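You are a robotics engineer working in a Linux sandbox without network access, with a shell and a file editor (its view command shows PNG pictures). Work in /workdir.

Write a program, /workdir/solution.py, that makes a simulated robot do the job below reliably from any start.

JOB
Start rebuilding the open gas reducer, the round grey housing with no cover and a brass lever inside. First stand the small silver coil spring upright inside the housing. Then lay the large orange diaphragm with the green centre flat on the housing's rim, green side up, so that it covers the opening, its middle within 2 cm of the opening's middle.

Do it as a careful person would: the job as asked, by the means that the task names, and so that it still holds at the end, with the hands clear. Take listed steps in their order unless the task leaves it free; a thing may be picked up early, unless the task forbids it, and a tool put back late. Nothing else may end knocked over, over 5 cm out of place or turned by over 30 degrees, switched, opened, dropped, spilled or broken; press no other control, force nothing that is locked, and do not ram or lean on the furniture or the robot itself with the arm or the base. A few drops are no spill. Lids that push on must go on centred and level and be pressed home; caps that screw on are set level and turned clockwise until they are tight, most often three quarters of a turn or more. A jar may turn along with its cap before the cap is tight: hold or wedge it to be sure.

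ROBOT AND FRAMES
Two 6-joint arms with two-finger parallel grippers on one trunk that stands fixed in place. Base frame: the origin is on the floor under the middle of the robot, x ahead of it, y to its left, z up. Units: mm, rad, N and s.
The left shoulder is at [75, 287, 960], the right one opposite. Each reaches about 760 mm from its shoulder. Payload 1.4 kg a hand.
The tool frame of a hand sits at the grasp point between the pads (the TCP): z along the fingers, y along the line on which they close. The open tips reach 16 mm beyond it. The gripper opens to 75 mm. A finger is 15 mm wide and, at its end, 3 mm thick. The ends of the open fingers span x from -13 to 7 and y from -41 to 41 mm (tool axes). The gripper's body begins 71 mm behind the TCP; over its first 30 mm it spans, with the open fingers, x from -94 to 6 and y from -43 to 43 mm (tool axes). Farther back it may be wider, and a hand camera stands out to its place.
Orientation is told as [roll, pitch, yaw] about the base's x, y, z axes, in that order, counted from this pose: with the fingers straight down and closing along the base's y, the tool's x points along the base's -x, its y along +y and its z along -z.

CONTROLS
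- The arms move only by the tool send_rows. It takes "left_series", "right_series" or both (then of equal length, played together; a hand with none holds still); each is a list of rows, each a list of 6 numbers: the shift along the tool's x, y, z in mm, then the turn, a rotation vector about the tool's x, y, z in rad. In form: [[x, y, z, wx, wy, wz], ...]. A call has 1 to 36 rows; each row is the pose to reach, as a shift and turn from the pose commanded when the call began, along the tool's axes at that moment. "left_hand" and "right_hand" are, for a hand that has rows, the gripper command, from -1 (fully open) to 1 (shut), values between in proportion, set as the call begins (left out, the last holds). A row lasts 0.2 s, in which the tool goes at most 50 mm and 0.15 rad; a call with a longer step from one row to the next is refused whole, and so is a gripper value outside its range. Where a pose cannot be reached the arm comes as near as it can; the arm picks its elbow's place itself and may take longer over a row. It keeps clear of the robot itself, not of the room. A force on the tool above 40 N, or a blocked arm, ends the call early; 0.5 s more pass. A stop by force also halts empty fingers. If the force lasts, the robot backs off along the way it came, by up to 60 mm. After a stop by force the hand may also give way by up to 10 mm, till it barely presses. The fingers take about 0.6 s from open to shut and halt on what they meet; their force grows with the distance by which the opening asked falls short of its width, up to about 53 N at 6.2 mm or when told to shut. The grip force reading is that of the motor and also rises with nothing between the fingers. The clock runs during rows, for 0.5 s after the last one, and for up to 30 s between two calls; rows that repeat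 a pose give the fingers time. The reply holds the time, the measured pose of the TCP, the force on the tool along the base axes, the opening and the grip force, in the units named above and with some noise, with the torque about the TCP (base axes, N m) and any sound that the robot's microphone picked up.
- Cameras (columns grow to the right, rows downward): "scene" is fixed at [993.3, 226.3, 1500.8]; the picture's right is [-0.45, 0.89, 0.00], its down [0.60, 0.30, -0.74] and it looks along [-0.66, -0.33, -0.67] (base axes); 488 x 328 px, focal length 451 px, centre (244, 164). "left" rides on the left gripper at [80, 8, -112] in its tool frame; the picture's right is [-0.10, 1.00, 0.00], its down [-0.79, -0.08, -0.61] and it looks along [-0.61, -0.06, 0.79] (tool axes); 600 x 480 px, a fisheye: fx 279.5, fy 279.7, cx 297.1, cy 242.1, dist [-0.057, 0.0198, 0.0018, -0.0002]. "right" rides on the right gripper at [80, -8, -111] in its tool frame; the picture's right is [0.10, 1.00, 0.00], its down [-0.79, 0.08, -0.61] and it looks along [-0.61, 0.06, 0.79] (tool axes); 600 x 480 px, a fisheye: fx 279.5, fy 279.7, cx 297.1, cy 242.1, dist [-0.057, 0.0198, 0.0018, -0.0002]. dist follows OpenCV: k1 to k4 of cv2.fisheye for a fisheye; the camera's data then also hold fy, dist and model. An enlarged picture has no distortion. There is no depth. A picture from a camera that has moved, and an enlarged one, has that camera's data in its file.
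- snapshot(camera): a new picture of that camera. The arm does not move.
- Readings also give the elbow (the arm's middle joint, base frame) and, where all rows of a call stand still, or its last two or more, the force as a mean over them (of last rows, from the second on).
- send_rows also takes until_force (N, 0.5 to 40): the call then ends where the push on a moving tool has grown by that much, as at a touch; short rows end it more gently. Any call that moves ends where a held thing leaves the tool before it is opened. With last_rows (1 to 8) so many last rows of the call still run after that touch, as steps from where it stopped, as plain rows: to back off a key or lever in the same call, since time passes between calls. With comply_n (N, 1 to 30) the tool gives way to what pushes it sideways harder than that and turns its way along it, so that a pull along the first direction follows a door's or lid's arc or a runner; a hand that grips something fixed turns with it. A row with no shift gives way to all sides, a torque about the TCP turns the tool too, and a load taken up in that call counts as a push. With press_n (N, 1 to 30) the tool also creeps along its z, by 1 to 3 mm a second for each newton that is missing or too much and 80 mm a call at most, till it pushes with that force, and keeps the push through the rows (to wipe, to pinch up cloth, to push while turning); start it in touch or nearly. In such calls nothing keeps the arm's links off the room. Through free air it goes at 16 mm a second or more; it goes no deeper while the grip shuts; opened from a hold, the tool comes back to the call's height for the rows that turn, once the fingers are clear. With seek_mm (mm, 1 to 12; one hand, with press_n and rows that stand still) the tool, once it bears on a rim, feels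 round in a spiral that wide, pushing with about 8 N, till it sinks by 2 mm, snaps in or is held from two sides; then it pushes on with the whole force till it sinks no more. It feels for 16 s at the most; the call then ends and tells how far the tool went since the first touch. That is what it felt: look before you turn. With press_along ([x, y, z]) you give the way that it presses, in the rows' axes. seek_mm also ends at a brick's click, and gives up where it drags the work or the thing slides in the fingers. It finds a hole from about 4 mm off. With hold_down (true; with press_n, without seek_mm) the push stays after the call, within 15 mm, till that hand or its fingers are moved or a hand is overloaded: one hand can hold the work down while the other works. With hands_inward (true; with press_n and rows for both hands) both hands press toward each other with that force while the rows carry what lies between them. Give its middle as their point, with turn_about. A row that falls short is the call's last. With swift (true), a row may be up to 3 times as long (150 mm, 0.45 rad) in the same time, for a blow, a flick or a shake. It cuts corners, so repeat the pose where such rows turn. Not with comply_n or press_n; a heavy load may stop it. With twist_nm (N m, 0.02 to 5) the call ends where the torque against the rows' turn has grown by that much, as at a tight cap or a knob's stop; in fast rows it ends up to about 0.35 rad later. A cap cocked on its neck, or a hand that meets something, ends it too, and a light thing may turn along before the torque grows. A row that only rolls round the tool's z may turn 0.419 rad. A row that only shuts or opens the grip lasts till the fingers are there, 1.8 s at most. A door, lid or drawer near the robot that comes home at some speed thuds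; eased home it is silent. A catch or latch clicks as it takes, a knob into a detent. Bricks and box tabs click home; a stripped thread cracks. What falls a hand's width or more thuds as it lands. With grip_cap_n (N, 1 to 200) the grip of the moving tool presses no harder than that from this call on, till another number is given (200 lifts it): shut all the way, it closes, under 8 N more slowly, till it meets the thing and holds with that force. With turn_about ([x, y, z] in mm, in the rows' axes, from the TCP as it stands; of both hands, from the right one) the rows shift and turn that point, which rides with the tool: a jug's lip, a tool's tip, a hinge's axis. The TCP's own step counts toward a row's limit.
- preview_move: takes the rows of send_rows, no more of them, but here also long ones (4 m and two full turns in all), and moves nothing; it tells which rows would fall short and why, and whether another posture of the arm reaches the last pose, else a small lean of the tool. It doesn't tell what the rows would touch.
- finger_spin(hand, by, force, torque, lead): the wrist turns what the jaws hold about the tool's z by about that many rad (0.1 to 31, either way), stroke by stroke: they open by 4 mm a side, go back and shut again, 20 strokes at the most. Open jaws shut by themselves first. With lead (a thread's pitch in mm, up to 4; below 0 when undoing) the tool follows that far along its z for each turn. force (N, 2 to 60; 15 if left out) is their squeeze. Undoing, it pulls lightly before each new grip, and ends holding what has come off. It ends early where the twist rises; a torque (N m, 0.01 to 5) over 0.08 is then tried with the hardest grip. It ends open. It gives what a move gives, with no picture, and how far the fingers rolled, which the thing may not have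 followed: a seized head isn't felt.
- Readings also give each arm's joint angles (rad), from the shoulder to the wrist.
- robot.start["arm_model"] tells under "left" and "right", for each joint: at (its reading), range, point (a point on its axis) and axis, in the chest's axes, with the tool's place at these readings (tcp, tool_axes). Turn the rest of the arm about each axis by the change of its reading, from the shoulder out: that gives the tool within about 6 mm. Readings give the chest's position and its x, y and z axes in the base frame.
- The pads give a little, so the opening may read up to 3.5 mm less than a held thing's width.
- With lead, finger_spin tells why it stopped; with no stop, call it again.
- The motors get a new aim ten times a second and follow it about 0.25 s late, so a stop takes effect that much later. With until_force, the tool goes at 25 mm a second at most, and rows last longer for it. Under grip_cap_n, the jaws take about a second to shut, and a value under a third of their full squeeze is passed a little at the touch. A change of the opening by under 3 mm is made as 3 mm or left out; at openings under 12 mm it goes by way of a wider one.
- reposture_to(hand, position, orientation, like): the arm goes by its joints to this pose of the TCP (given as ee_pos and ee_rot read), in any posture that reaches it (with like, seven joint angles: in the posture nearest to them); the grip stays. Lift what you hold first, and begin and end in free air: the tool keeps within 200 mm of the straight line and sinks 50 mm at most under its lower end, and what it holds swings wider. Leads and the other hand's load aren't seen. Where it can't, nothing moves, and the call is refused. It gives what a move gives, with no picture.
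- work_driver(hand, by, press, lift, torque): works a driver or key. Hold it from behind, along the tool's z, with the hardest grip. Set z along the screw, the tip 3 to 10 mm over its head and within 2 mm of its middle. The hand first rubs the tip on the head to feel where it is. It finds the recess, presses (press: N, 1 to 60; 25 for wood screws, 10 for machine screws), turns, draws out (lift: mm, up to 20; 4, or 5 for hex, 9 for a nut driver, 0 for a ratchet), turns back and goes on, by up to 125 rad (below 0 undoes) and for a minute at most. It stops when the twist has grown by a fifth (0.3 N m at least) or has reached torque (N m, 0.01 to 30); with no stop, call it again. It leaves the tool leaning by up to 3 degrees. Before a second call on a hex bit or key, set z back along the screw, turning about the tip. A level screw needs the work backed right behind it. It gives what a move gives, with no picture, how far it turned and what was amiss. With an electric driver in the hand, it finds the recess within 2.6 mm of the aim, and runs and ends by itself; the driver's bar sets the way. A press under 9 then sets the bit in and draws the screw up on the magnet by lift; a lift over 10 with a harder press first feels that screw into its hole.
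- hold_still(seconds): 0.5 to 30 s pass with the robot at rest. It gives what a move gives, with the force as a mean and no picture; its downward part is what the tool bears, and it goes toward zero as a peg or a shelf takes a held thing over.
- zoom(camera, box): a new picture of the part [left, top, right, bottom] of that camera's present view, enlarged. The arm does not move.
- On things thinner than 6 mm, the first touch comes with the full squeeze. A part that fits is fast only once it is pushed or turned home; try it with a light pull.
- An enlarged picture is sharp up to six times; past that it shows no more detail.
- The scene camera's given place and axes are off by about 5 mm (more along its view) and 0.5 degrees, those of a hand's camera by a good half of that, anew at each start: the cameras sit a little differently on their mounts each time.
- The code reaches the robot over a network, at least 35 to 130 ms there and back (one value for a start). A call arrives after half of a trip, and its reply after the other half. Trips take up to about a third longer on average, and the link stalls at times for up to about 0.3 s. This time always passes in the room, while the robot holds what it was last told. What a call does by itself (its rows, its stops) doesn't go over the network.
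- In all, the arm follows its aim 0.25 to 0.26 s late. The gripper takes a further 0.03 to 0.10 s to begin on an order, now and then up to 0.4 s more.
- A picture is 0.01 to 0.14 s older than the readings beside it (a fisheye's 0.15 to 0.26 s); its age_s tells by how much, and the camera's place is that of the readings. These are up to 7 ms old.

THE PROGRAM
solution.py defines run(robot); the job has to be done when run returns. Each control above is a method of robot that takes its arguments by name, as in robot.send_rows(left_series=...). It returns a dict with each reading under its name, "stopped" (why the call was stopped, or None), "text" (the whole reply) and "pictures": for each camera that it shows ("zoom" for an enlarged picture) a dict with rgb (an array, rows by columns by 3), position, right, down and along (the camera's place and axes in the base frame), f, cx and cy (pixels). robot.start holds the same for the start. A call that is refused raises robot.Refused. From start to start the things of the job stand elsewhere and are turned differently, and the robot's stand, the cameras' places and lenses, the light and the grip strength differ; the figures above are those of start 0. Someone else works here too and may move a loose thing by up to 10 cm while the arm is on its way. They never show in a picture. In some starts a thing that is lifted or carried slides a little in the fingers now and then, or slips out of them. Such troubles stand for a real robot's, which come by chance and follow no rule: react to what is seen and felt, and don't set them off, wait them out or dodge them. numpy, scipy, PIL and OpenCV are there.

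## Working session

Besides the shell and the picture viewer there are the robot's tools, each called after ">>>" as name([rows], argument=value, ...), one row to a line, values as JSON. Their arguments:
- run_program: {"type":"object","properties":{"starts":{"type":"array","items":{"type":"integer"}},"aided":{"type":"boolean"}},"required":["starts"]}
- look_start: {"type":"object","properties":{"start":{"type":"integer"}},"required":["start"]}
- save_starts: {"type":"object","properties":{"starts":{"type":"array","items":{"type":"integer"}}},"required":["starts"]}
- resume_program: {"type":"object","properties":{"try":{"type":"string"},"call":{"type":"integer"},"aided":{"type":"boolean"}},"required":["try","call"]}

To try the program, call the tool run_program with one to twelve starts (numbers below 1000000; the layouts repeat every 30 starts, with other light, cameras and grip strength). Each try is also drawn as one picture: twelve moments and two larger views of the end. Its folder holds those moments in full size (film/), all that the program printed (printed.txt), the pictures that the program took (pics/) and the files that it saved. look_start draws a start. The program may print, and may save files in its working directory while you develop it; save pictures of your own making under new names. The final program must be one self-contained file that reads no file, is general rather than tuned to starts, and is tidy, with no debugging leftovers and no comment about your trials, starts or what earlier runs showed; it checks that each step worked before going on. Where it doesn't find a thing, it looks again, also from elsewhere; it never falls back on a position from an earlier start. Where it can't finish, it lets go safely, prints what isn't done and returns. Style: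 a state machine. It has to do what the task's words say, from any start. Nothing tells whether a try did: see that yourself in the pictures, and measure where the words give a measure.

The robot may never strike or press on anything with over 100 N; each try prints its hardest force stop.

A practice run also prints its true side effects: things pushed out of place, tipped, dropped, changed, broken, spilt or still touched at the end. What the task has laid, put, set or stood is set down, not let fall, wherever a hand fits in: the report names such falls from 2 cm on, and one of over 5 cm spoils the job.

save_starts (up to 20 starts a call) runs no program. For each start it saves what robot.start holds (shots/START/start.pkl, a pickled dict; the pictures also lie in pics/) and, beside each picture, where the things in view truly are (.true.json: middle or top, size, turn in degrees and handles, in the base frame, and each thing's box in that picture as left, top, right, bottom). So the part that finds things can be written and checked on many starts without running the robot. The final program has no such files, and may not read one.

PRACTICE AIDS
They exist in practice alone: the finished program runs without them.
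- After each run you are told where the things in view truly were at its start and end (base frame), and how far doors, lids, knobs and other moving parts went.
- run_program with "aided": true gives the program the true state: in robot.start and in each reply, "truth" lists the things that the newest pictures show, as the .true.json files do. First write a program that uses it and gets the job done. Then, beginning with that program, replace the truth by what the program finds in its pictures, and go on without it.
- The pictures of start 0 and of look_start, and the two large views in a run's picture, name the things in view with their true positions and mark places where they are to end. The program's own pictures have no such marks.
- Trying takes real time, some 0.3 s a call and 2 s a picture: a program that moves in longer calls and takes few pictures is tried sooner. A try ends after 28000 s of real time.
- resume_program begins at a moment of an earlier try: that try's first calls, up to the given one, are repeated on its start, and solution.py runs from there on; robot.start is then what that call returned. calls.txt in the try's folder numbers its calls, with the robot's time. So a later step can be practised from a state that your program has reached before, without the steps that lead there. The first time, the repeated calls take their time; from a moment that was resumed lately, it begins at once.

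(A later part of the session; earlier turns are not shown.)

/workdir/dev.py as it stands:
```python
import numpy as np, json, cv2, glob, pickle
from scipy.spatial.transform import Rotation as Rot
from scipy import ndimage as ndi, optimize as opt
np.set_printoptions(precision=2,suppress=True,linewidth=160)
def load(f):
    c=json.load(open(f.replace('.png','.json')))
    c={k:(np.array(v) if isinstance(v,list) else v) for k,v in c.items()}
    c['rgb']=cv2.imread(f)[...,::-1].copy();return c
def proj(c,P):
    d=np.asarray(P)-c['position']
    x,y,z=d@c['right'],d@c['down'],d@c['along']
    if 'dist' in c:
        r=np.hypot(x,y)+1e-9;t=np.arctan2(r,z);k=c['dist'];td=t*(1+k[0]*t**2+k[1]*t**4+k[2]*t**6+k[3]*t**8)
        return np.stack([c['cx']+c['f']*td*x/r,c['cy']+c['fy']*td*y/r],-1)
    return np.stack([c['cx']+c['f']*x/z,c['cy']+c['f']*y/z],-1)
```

>>> run_program(starts=[1,2,13,15,16,22,24,28], aided=true)

```text
start 1: the program ran to its end; ended at 19 s after 22 calls; force stops 0; side effects: none; picture: runs/007_start1/film.png
truly, at the start (base frame, mm): idle spring middle [428.0, -165.0, 808.0], turned -172.0 degrees; reducer two top [467.0, 130.0, 830.0], turned -101.0 degrees; orange diaphragm middle [532.0, -175.0, 808.0], turned -92.0 degrees; open reducer rim top [467.0, 130.0, 854.0], turned -66.0 degrees; reducer valve lever middle [469.0, 142.0, 840.0], turned to -0.0 degrees (shut 0.0, open 14.0); flat gas reducer middle [470.0, 113.0, 827.0], turned -101.0 degrees
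truly, at the end (base frame, mm): idle spring middle [428.0, -165.0, 808.0], turned -172.0 degrees; reducer two top [467.0, 130.0, 830.0], turned -101.0 degrees; orange diaphragm middle [532.0, -175.0, 808.0], turned -92.0 degrees; open reducer rim top [467.0, 130.0, 854.0], turned -66.0 degrees; reducer valve lever middle [469.0, 142.0, 840.0], turned to -0.0 degrees (shut 0.0, open 14.0); flat gas reducer middle [470.0, 113.0, 827.0], turned -101.0 degrees; floral cloth middle [818.0, 78.0, 804.0], its own corners [[634.0, 284.0, 801.0], [649.0, -130.0, 801.0], [993.0, -130.0, 801.0], [977.0, 294.0, 801.0]], 84% lying open; cotton waste wad middle [722.0, 408.0, 820.0]; thread tape spool middle [695.0, -240.0, 813.0], turned -80.0 degrees; teal solenoid coil middle [695.0, -352.0, 825.0], turned -125.0 degrees; hex key middle [675.0, -481.0, 807.0], turned -88.0 degrees; black knurled idle screw middle [757.0, -281.0, 912.0], turned 168.0 degrees
truly, parts that move: reducer valve lever turns from 0 (shut) to 14 (open) degrees: -0 at the start, -0 to -0 on the way, -0 at the end

start 2: the program ran to its end; ended at 21 s after 22 calls; force stops 0; side effects: none; picture: runs/007_start2/film.png
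truly, at the start (base frame, mm): idle spring middle [429.0, -171.0, 808.0], turned -8.0 degrees; reducer two top [506.0, 214.0, 830.0], turned -11.0 degrees; orange diaphragm middle [522.0, -61.0, 808.0], turned 77.0 degrees; open reducer rim top [506.0, 214.0, 854.0], turned 24.0 degrees; reducer valve lever middle [494.0, 216.0, 840.0], turned to -0.0 degrees (shut 0.0, open 14.0); flat gas reducer middle [523.0, 217.0, 827.0], turned -11.0 degrees; hex key middle [675.0, -481.0, 807.0], turned -88.0 degrees
truly, at the end (base frame, mm): idle spring middle [422.0, -265.0, 808.0], turned 8.0 degrees; reducer two top [506.0, 214.0, 830.0], turned -11.0 degrees; orange diaphragm middle [522.0, -61.0, 808.0], turned 77.0 degrees; open reducer rim top [506.0, 214.0, 854.0], turned 24.0 degrees; reducer valve lever middle [494.0, 216.0, 840.0], turned to -0.0 degrees (shut 0.0, open 14.0); flat gas reducer middle [523.0, 217.0, 827.0], turned -11.0 degrees; cotton waste wad middle [722.0, 408.0, 820.0]; floral cloth middle [818.0, 78.0, 804.0], its own corners [[634.0, 284.0, 801.0], [649.0, -130.0, 801.0], [993.0, -130.0, 801.0], [977.0, 294.0, 801.0]], 84% lying open; thread tape spool middle [695.0, -240.0, 813.0], turned -80.0 degrees; teal solenoid coil middle [695.0, -352.0, 825.0], turned -125.0 degrees; hex key middle [675.0, -481.0, 807.0], turned -88.0 degrees; black knurled idle screw middle [757.0, -281.0, 912.0], turned 168.0 degrees; probe rod middle [884.0, 425.0, 806.0], slid to -0.0 (shut -85.0, open 0.0)
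truly, parts that move: reducer valve lever turns from 0 (shut) to 14 (open) degrees: -0 at the start, -0 to -0 on the way, -0 at the end; probe rod slides from -85 (shut) to 0 (open) mm: -0 at the start, -0 to -0 on the way, -0 at the end

start 13: the program ran to its end; ended at 19 s after 22 calls; force stops 0; side effects: none; picture: runs/007_start13/film.png
truly, at the start (base frame, mm): idle spring middle [375.0, -183.0, 808.0], turned -84.0 degrees; reducer two top [434.0, 149.0, 830.0], turned 160.0 degrees; orange diaphragm middle [392.0, -78.0, 808.0], turned 76.0 degrees; open reducer rim top [434.0, 149.0, 854.0], turned -165.0 degrees; reducer valve lever middle [445.0, 145.0, 840.0], turned to -0.0 degrees (shut 0.0, open 14.0); flat gas reducer middle [417.0, 148.0, 827.0], turned 160.0 degrees; thread tape spool middle [645.0, -290.0, 813.0], turned -80.0 degrees
truly, at the end (base frame, mm): idle spring middle [375.0, -183.0, 808.0], turned -84.0 degrees; reducer two top [434.0, 149.0, 830.0], turned 160.0 degrees; orange diaphragm middle [392.0, -78.0, 808.0], turned 76.0 degrees; open reducer rim top [434.0, 149.0, 854.0], turned -165.0 degrees; reducer valve lever middle [445.0, 145.0, 840.0], turned to -0.0 degrees (shut 0.0, open 14.0); flat gas reducer middle [417.0, 148.0, 827.0], turned 160.0 degrees; cotton waste wad middle [672.0, 358.0, 820.0]; thread tape spool middle [645.0, -290.0, 813.0], turned -80.0 degrees; teal solenoid coil middle [645.0, -402.0, 825.0], turned -125.0 degrees; floral cloth middle [768.0, 28.0, 804.0], its own corners [[584.0, 234.0, 801.0], [599.0, -180.0, 801.0], [943.0, -180.0, 801.0], [927.0, 244.0, 801.0]], 84% lying open; black knurled idle screw middle [707.0, -331.0, 912.0], turned 168.0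 degrees; hex key middle [625.0, -531.0, 807.0], turned -88.0 degrees
truly, parts that move: reducer valve lever turns from 0 (shut) to 14 (open) degrees: -0 at the start, -0 to -0 on the way, -0 at the end

start 15: the program ran to its end; ended at 19 s after 22 calls; force stops 0; side effects: none; picture: runs/007_start15/film.png
truly, at the start (base frame, mm): idle spring middle [402.0, -114.0, 808.0], turned -88.0 degrees; reducer two top [492.0, 134.0, 830.0], turned -117.0 degrees; orange diaphragm middle [476.0, -246.0, 808.0], turned -126.0 degrees; open reducer rim top [492.0, 134.0, 854.0], turned -82.0 degrees; reducer valve lever middle [497.0, 145.0, 840.0], turned to -0.0 degrees (shut 0.0, open 14.0); flat gas reducer middle [491.0, 117.0, 827.0], turned -117.0 degrees
truly, at the end (base frame, mm): idle spring middle [402.0, -114.0, 808.0], turned -88.0 degrees; reducer two top [492.0, 134.0, 830.0], turned -117.0 degrees; orange diaphragm middle [476.0, -246.0, 808.0], turned -126.0 degrees; open reducer rim top [492.0, 134.0, 854.0], turned -82.0 degrees; reducer valve lever middle [497.0, 145.0, 840.0], turned to -0.0 degrees (shut 0.0, open 14.0); flat gas reducer middle [491.0, 117.0, 827.0], turned -117.0 degrees; floral cloth middle [818.0, 78.0, 804.0], its own corners [[634.0, 284.0, 801.0], [649.0, -130.0, 801.0], [993.0, -130.0, 801.0], [977.0, 294.0, 801.0]], 84% lying open; cotton waste wad middle [722.0, 408.0, 820.0]; thread tape spool middle [695.0, -240.0, 813.0], turned -80.0 degrees; teal solenoid coil middle [695.0, -352.0, 825.0], turned -125.0 degrees; hex key middle [675.0, -481.0, 807.0], turned -88.0 degrees; black knurled idle screw middle [757.0, -281.0, 912.0], turned 168.0 degrees
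truly, parts that move: reducer valve lever turns from 0 (shut) to 14 (open) degrees: -0 at the start, -0 to -0 on the way, -0 at the end

start 16: the program ran to its end; ended at 20 s after 22 calls; force stops 0; side effects: none; picture: runs/007_start16/film.png
truly, at the start (base frame, mm): idle spring middle [448.0, -66.0, 808.0], turned -8.0 degrees; reducer two top [476.0, 145.0, 830.0], turned -118.0 degrees; orange diaphragm middle [462.0, -196.0, 808.0], turned 23.0 degrees; open reducer rim top [476.0, 145.0, 854.0], turned -83.0 degrees; reducer valve lever middle [482.0, 155.0, 840.0], turned to -0.0 degrees (shut 0.0, open 14.0); flat gas reducer middle [474.0, 128.0, 827.0], turned -118.0 degrees
truly, at the end (base frame, mm): idle spring middle [448.0, -66.0, 808.0], turned -8.0 degrees; reducer two top [476.0, 145.0, 830.0], turned -118.0 degrees; orange diaphragm middle [476.0, -227.0, 808.0], turned 21.0 degrees; open reducer rim top [476.0, 145.0, 854.0], turned -83.0 degrees; reducer valve lever middle [482.0, 155.0, 840.0], turned to -0.0 degrees (shut 0.0, open 14.0); flat gas reducer middle [474.0, 128.0, 827.0], turned -118.0 degrees; floral cloth middle [818.0, 78.0, 804.0], its own corners [[634.0, 284.0, 801.0], [649.0, -130.0, 801.0], [993.0, -130.0, 801.0], [977.0, 294.0, 801.0]], 84% lying open; cotton waste wad middle [722.0, 408.0, 820.0]; thread tape spool middle [695.0, -240.0, 813.0], turned -80.0 degrees; teal solenoid coil middle [695.0, -352.0, 825.0], turned -125.0 degrees; hex key middle [675.0, -481.0, 807.0], turned -88.0 degrees; black knurled idle screw middle [757.0, -281.0, 912.0], turned 168.0 degrees
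truly, parts that move: reducer valve lever turns from 0 (shut) to 14 (open) degrees: -0 at the start, -0 to -0 on the way, -0 at the end

start 22: the program ran to its end; ended at 18 s after 22 calls; force stops 0; side effects: none; picture: runs/007_start22/film.png
truly, at the start (base frame, mm): idle spring middle [417.0, -94.0, 808.0], turned 6.0 degrees; reducer two top [510.0, 80.0, 830.0], turned -90.0 degrees; orange diaphragm middle [528.0, -238.0, 808.0], turned 69.0 degrees; open reducer rim top [510.0, 80.0, 854.0], turned -55.0 degrees; reducer valve lever middle [510.0, 92.0, 840.0], turned to -0.0 degrees (shut 0.0, open 14.0); flat gas reducer middle [517.0, 64.0, 827.0], turned -90.0 degrees
truly, at the end (base frame, mm): idle spring middle [417.0, -94.0, 808.0], turned 6.0 degrees; reducer two top [510.0, 80.0, 830.0], turned -90.0 degrees; orange diaphragm middle [528.0, -238.0, 808.0], turned 69.0 degrees; open reducer rim top [510.0, 80.0, 854.0], turned -55.0 degrees; reducer valve lever middle [510.0, 92.0, 840.0], turned to -0.0 degrees (shut 0.0, open 14.0); flat gas reducer middle [517.0, 64.0, 827.0], turned -90.0 degrees; floral cloth middle [818.0, 78.0, 804.0], its own corners [[634.0, 284.0, 801.0], [649.0, -130.0, 801.0], [993.0, -130.0, 801.0], [977.0, 294.0, 801.0]], 84% lying open; thread tape spool middle [695.0, -240.0, 813.0], turned -80.0 degrees; teal solenoid coil middle [695.0, -352.0, 825.0], turned -125.0 degrees; cotton waste wad middle [722.0, 408.0, 820.0]; hex key middle [675.0, -481.0, 807.0], turned -88.0 degrees; black knurled idle screw middle [757.0, -281.0, 912.0], turned 168.0 degrees
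truly, parts that move: reducer valve lever turns from 0 (shut) to 14 (open) degrees: -0 at the start, -0 to -0 on the way, -0 at the end

start 24: the program crashed; ended at 0 s after 3 calls; force stops 0; side effects: none; picture: runs/007_start24/film.png
truly, at the start (base frame, mm): idle spring middle [428.0, -202.0, 808.0], turned 117.0 degrees; reducer two top [466.0, 120.0, 830.0], turned 29.0 degrees; orange diaphragm middle [530.0, -160.0, 808.0], turned -90.0 degrees; open reducer rim top [466.0, 120.0, 854.0], turned 64.0 degrees; reducer valve lever middle [456.0, 114.0, 840.0], turned to -0.0 degrees (shut 0.0, open 14.0); flat gas reducer middle [477.0, 133.0, 827.0], turned 29.0 degrees
truly, at the end (base frame, mm): idle spring middle [428.0, -202.0, 808.0], turned 117.0 degrees; reducer two top [466.0, 120.0, 830.0], turned 29.0 degrees; orange diaphragm middle [530.0, -160.0, 808.0], turned -90.0 degrees; open reducer rim top [466.0, 120.0, 854.0], turned 64.0 degrees; reducer valve lever middle [456.0, 114.0, 840.0], turned to -0.0 degrees (shut 0.0, open 14.0); flat gas reducer middle [477.0, 133.0, 827.0], turned 29.0 degrees
truly, parts that move: reducer valve lever turns from 0 (shut) to 14 (open) degrees: -0 at the start, -0 to -0 on the way, -0 at the end
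Traceback (most recent call last):
  File "solution.py", line 51, in run
    keep('hzoom',zoom_at(robot,'scene',sc,pos('open reducer rim'),55))
                 ~~~~~~~^^^^^^^^^^^^^^^^^^^^^^^^^^^^^^^^^^^^^^^^^^^^^
  File "solution.py", line 36, in zoom_at
    return robot.zoom(camera=name,box=[int(u-h),int(v-h),int(u+h),int(v+h)])
           ~~~~~~~~~~^^^^^^^^^^^^^^^^^^^^^^^^^^^^^^^^^^^^^^^^^^^^^^^^^^^^^^^
Refused: 332 is not a number from 0 to 328

start 28: the program ran to its end; ended at 20 s after 22 calls; force stops 0; side effects: none; picture: runs/007_start28/film.png
truly, at the start (base frame, mm): idle spring middle [487.0, -97.0, 808.0], turned 81.0 degrees; reducer two top [508.0, 128.0, 830.0], turned -151.0 degrees; orange diaphragm middle [547.0, -255.0, 808.0], turned 168.0 degrees; open reducer rim top [508.0, 128.0, 854.0], turned -116.0 degrees; reducer valve lever middle [518.0, 134.0, 840.0], turned to -0.0 degrees (shut 0.0, open 14.0); flat gas reducer middle [497.0, 115.0, 827.0], turned -151.0 degrees
truly, at the end (base frame, mm): idle spring middle [487.0, -97.0, 808.0], turned 81.0 degrees; reducer two top [508.0, 128.0, 830.0], turned -151.0 degrees; orange diaphragm middle [547.0, -255.0, 808.0], turned 168.0 degrees; open reducer rim top [508.0, 128.0, 854.0], turned -116.0 degrees; reducer valve lever middle [518.0, 134.0, 840.0], turned to -0.0 degrees (shut 0.0, open 14.0); flat gas reducer middle [497.0, 115.0, 827.0], turned -151.0 degrees; floral cloth middle [818.0, 78.0, 804.0], its own corners [[634.0, 284.0, 801.0], [649.0, -130.0, 801.0], [993.0, -130.0, 801.0], [977.0, 294.0, 801.0]], 84% lying open; cotton waste wad middle [722.0, 408.0, 820.0]; thread tape spool middle [695.0, -240.0, 813.0], turned -80.0 degrees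; teal solenoid coil middle [695.0, -352.0, 825.0], turned -125.0 degrees; hex key middle [675.0, -481.0, 807.0], turned -88.0 degrees; black knurled idle screw middle [757.0, -281.0, 912.0], turned 168.0 degrees
truly, parts that move: reducer valve lever turns from 0 (shut) to 14 (open) degrees: -0 at the start, -0 to -0 on the way, -0 at the end
```

```bash
cd /workdir; cat >> dev.py <<'EOF'
def dataset(pat='runs/007_*'):
    out=[]
    for f in sorted(glob.glob(pat+'/data.pkl')):
        for d in pickle.load(open(f,'rb')):
            d['run']=f.split('/')[1];out.append(d)
    return out
def sheet(ims,n,w=400,out='pics/m.png'):
    ims=[cv2.resize(i,(w,int(i.shape[0]*w/i.shape[1])),interpolation=cv2.INTER_AREA if i.shape[1]>w else cv2.INTER_CUBIC) for i in ims]
    h=max(i.shape[0] for i in ims);S=np.zeros((h*((len(ims)+n-1)//n),w*n,3),np.uint8)
    for k,i in enumerate(ims):
        if i.ndim==2:i=np.repeat(i[...,None],3,2)
        S[h*(k//n):h*(k//n)+i.shape[0],w*(k%n):w*(k%n+1)]=i
    cv2.imwrite(out,S[...,::-1])
EOF
python3 -c "
from dev import *
D=dataset()
ims=[]
for tag in ('tile','tips','springz','hou'):
    ims+=[d['cam']['rgb'] for d in D if d['tag']==tag][1::3][:5]
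sheet(ims,5,340)
print({k:v for k,v in [d for d in D if d['tag']=='springz'][0]['cam'].items() if k!='rgb'})
"
```

```text
{'position': array([ 318.7, -213.9,  953.1]), 'right': array([-0.43,  0.9 , -0.03]), 'down': array([0.44, 0.24, 0.86]), 'along': array([ 0.79,  0.36, -0.5 ]), 'f': 1386.4, 'cx': 288.8, 'cy': 846.3, 'age_s': 0.238}
```

View /workdir/pics/m.png

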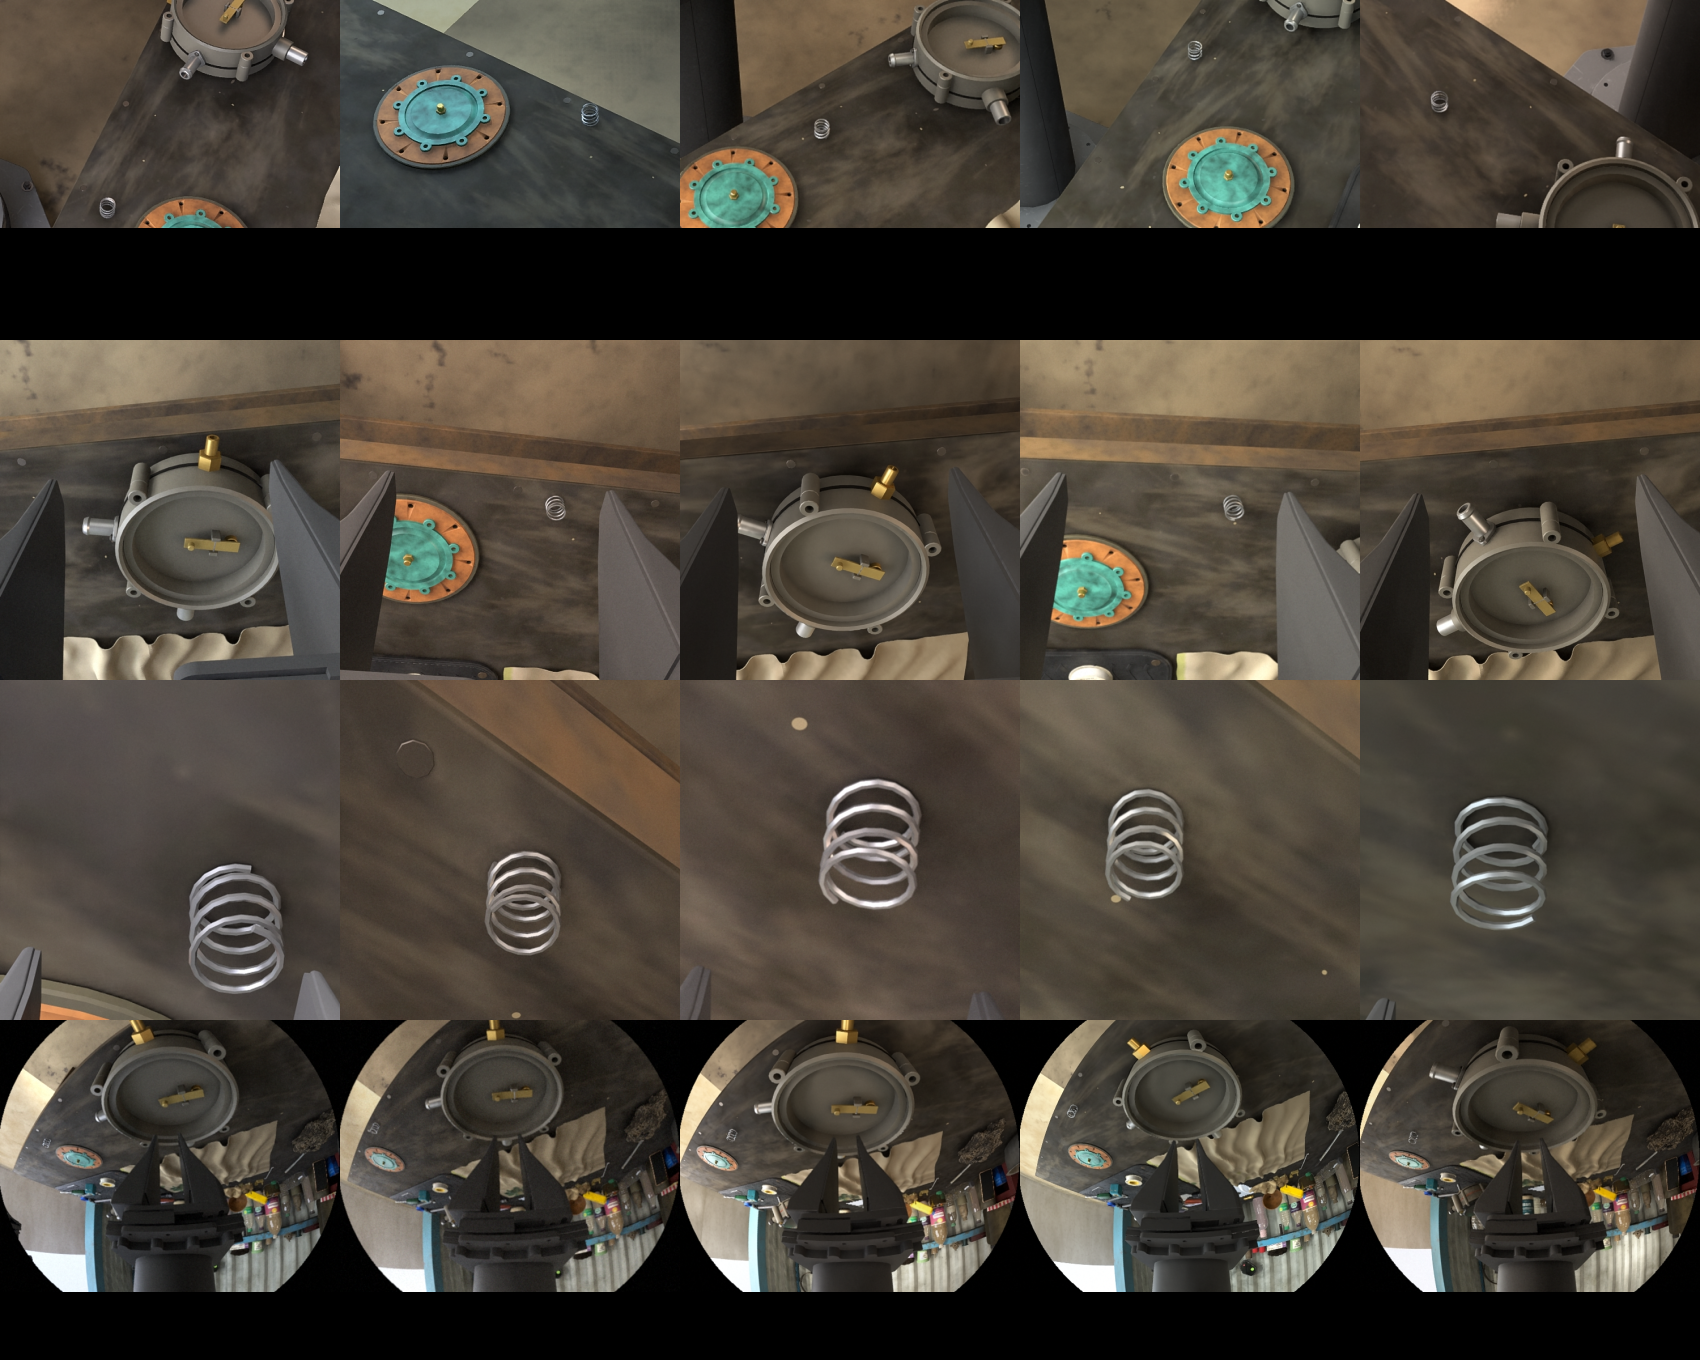

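```bash
cd /workdir; cat > tmp.py <<'EOF'
from dev import *
D=[d for d in dataset() if d['tag']=='springz']
def helix(x,n=240):
    t=np.linspace(0,1,n);a=x[5]+2*np.pi*x[6]*t
    z=(t-.5)*x[7]+x[8]*np.sin(2*np.pi*t)+x[9]*np.sin(4*np.pi*t)
    return x[:3]+Rot.from_rotvec([x[3],x[4],0]).apply(np.c_[7.9*np.cos(a),7.9*np.sin(a),z])
ims=[]
for d in D[1::2]:
    c=d['cam'];g=cv2.GaussianBlur(np.log(c['rgb'].astype(np.float32).mean(2)+10),(0,0),1)
    th=cv2.morphologyEx(g,cv2.MORPH_TOPHAT,cv2.getStructuringElement(2,(45,45)))
    m=np.clip((th-.15)/.15,0,1)
    lab,n=ndi.label(m>.5);k=np.argmax(np.bincount(lab.ravel())[1:])+1
    uv=np.argwhere(lab==k)[:,::-1];u,v=(uv.max(0)+uv.min(0))/2
    ray=c['along']+c['right']*(u-c['cx'])/c['f']+c['down']*(v-c['cy'])/c['f']
    P=c['position']+ray*c['f']*17/np.ptp(uv[:,0])
    best=None
    for turns in (4,-4,3.5,4.5):
      for ph in np.arange(4)*np.pi/2:
        x=np.r_[P,0,0,ph,turns,15.7,0,0];sc=np.array([1,1,1,.05,.05,.5,.1,1,.3,.3])
        for s in (6,3):
            b=cv2.GaussianBlur(m,(0,0),s)
            def f(e):
                q=proj(c,helix(x+e*sc));ren=np.zeros((150,150),np.uint8)
                return -ndi.map_coordinates(b,q[:,::-1].T,order=1).mean()+(.02*(e[6]**2+e[7]**2+e[8]**2+e[9]**2+.05*(e[:5]**2).sum()) if s==6 else .001*e[6]**2)
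            o=opt.minimize(f,np.zeros(10),method='L-BFGS-B',options=dict(eps=1e-2,maxiter=25));x=x+o.x*sc
        ren=np.zeros((600,600),np.uint8);cv2.polylines(ren,[(proj(c,helix(x))*16).astype(np.int32)],False,1,int(c['f']*1.3/np.linalg.norm(P-c['position'])),shift=4)
        iou=(ren&(lab==k)).sum()/(ren|(lab==k)).sum()
        if best is None or iou>best[0]:best=iou,x
    x=best[1];print(d['run'],round(best[0],2),x[:3]-d['truth']['idle spring']['centre'],np.degrees(x[3:5]),round(np.degrees(x[5])-d['truth']['idle spring']['yaw'])%360,x[6:])
    im=c['rgb'].copy();cv2.polylines(im,[(proj(c,helix(x))*16).astype(np.int32)],False,(255,0,0),1,16,shift=4)
    im=np.pad(im,((200,200),(200,200),(0,0)));ims.append(im[int(v)+60:int(v)+340,int(u)+60:int(u)+340])
sheet(ims,4,300)
EOF
python3 tmp.py
```

```text
007_start1 0.84 [-0.74 13.1  11.06] [ 2.73 -5.65] 23 [ 3.88 14.6  -1.97 -0.68]
007_start13 0.82 [ -4.28 -10.81  -9.32] [-3.34  6.88] 23 [ 3.91 15.12 -1.76 -0.5 ]
007_start15 0.88 [1.35 4.93 3.89] [ 1.19 -1.21] 9 [ 3.97 15.12 -1.88 -0.56]
007_start16 0.9 [-5.05  0.75 -0.55] [1.93 1.83] 25 [ 3.88 15.79 -1.58 -0.5 ]
007_start2 0.55 [-9.61  8.03  5.99] [ -3.21 -15.49] 312 [ 2.9  19.83  0.26  0.18]
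007_start22 0.81 [ -0.03 -10.01  -0.27] [-3.15  1.76] 5 [ 3.9  15.23 -1.6  -0.56]
007_start28 0.85 [ 3.39 -4.63 -0.43] [-2.17  1.62] 3 [ 3.99 15.51 -1.83 -0.51]
```

View /workdir/pics/m.png

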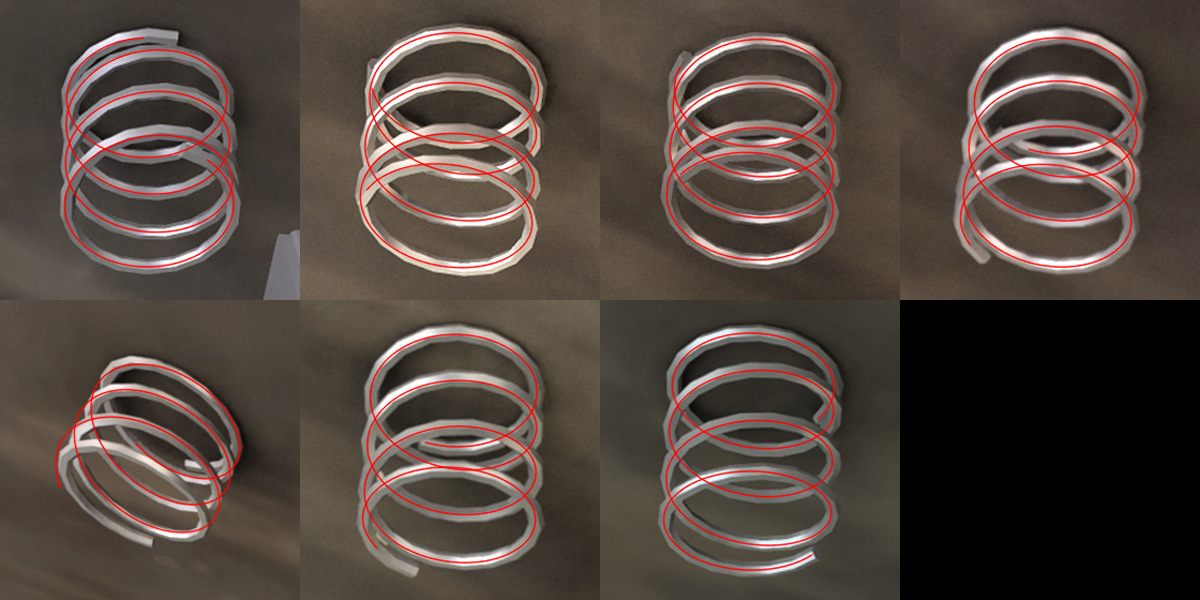

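```bash
cd /workdir; cat > tmp.py <<'EOF'
from dev import *
D=[d for d in dataset() if d['tag']=='springz'][1::2]
del D[4]
X0=[[-0.74,13.1,11.06,2.73,-5.65],[-4.28,-10.81,-9.32,-3.34,6.88],[1.35,4.93,3.89,1.19,-1.21],[-5.05,.75,-.55,1.93,1.83],[-.03,-10.01,-.27,-3.15,1.76],[3.39,-4.63,-.43,-2.17,1.62]]
def helix(x,g,yaw,n=400):
    ph,N,e,p0,H=g[:5]
    t=np.linspace(0,N,n);a=np.radians(yaw+ph)+2*np.pi*t
    z=np.interp(t,[0,e,N-e,N],[-H/2,-H/2+p0,H/2-p0,H/2])
    return x[:3]+Rot.from_rotvec(np.radians([x[3],x[4],0])).apply(np.c_[7.85*np.cos(a),7.85*np.sin(a),z])
from scipy.spatial import cKDTree
S=[]
for d,x in zip(D,X0):
    c=d['cam'];g=cv2.GaussianBlur(np.log(c['rgb'].astype(np.float32).mean(2)+10),(0,0),1)
    th=cv2.morphologyEx(g,cv2.MORPH_TOPHAT,cv2.getStructuringElement(2,(45,45)))
    lab,n=ndi.label(th>.22);k=np.argmax(np.bincount(lab.ravel())[1:])+1
    S.append(np.argwhere(lab==k)[::3,::-1])
def res(v):
    out=[]
    for i,d in enumerate(D):
        x=v[5+5*i:10+5*i].copy();x[:3]+=d['truth']['idle spring']['centre']
        q=proj(d['cam'],helix(x,v[:5],d['truth']['idle spring']['yaw'],2500))
        out.append(cKDTree(q).query(S[i])[0])
        out.append(3*cKDTree(S[i]).query(q[[0,-1]])[0])
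    return np.concatenate(out)
o=opt.least_squares(res,np.r_[0,4.2,.7,1,15.6,np.ravel(X0)]+1e-3,diff_step=1e-2,max_nfev=30)
print(o.x[:5]);print(o.x[5:].reshape(-1,5));print(np.percentile(o.fun,[50,90,99]))
EOF
python3 tmp.py
```

```text
[-3.54  4.08  0.64  0.13 15.38]
[[ -1.14  12.98  11.5    2.79  -6.1 ]
 [ -4.1  -10.71  -9.53  -3.1    5.96]
 [  0.66   4.48   4.72   0.89  -1.05]
 [ -6.71  -0.47   1.46   1.64   2.42]
 [ -1.15 -10.58   1.17  -3.31   1.8 ]
 [  1.5   -5.56   1.28  -2.22   1.46]]
[3.31 6.61 8.43]
```

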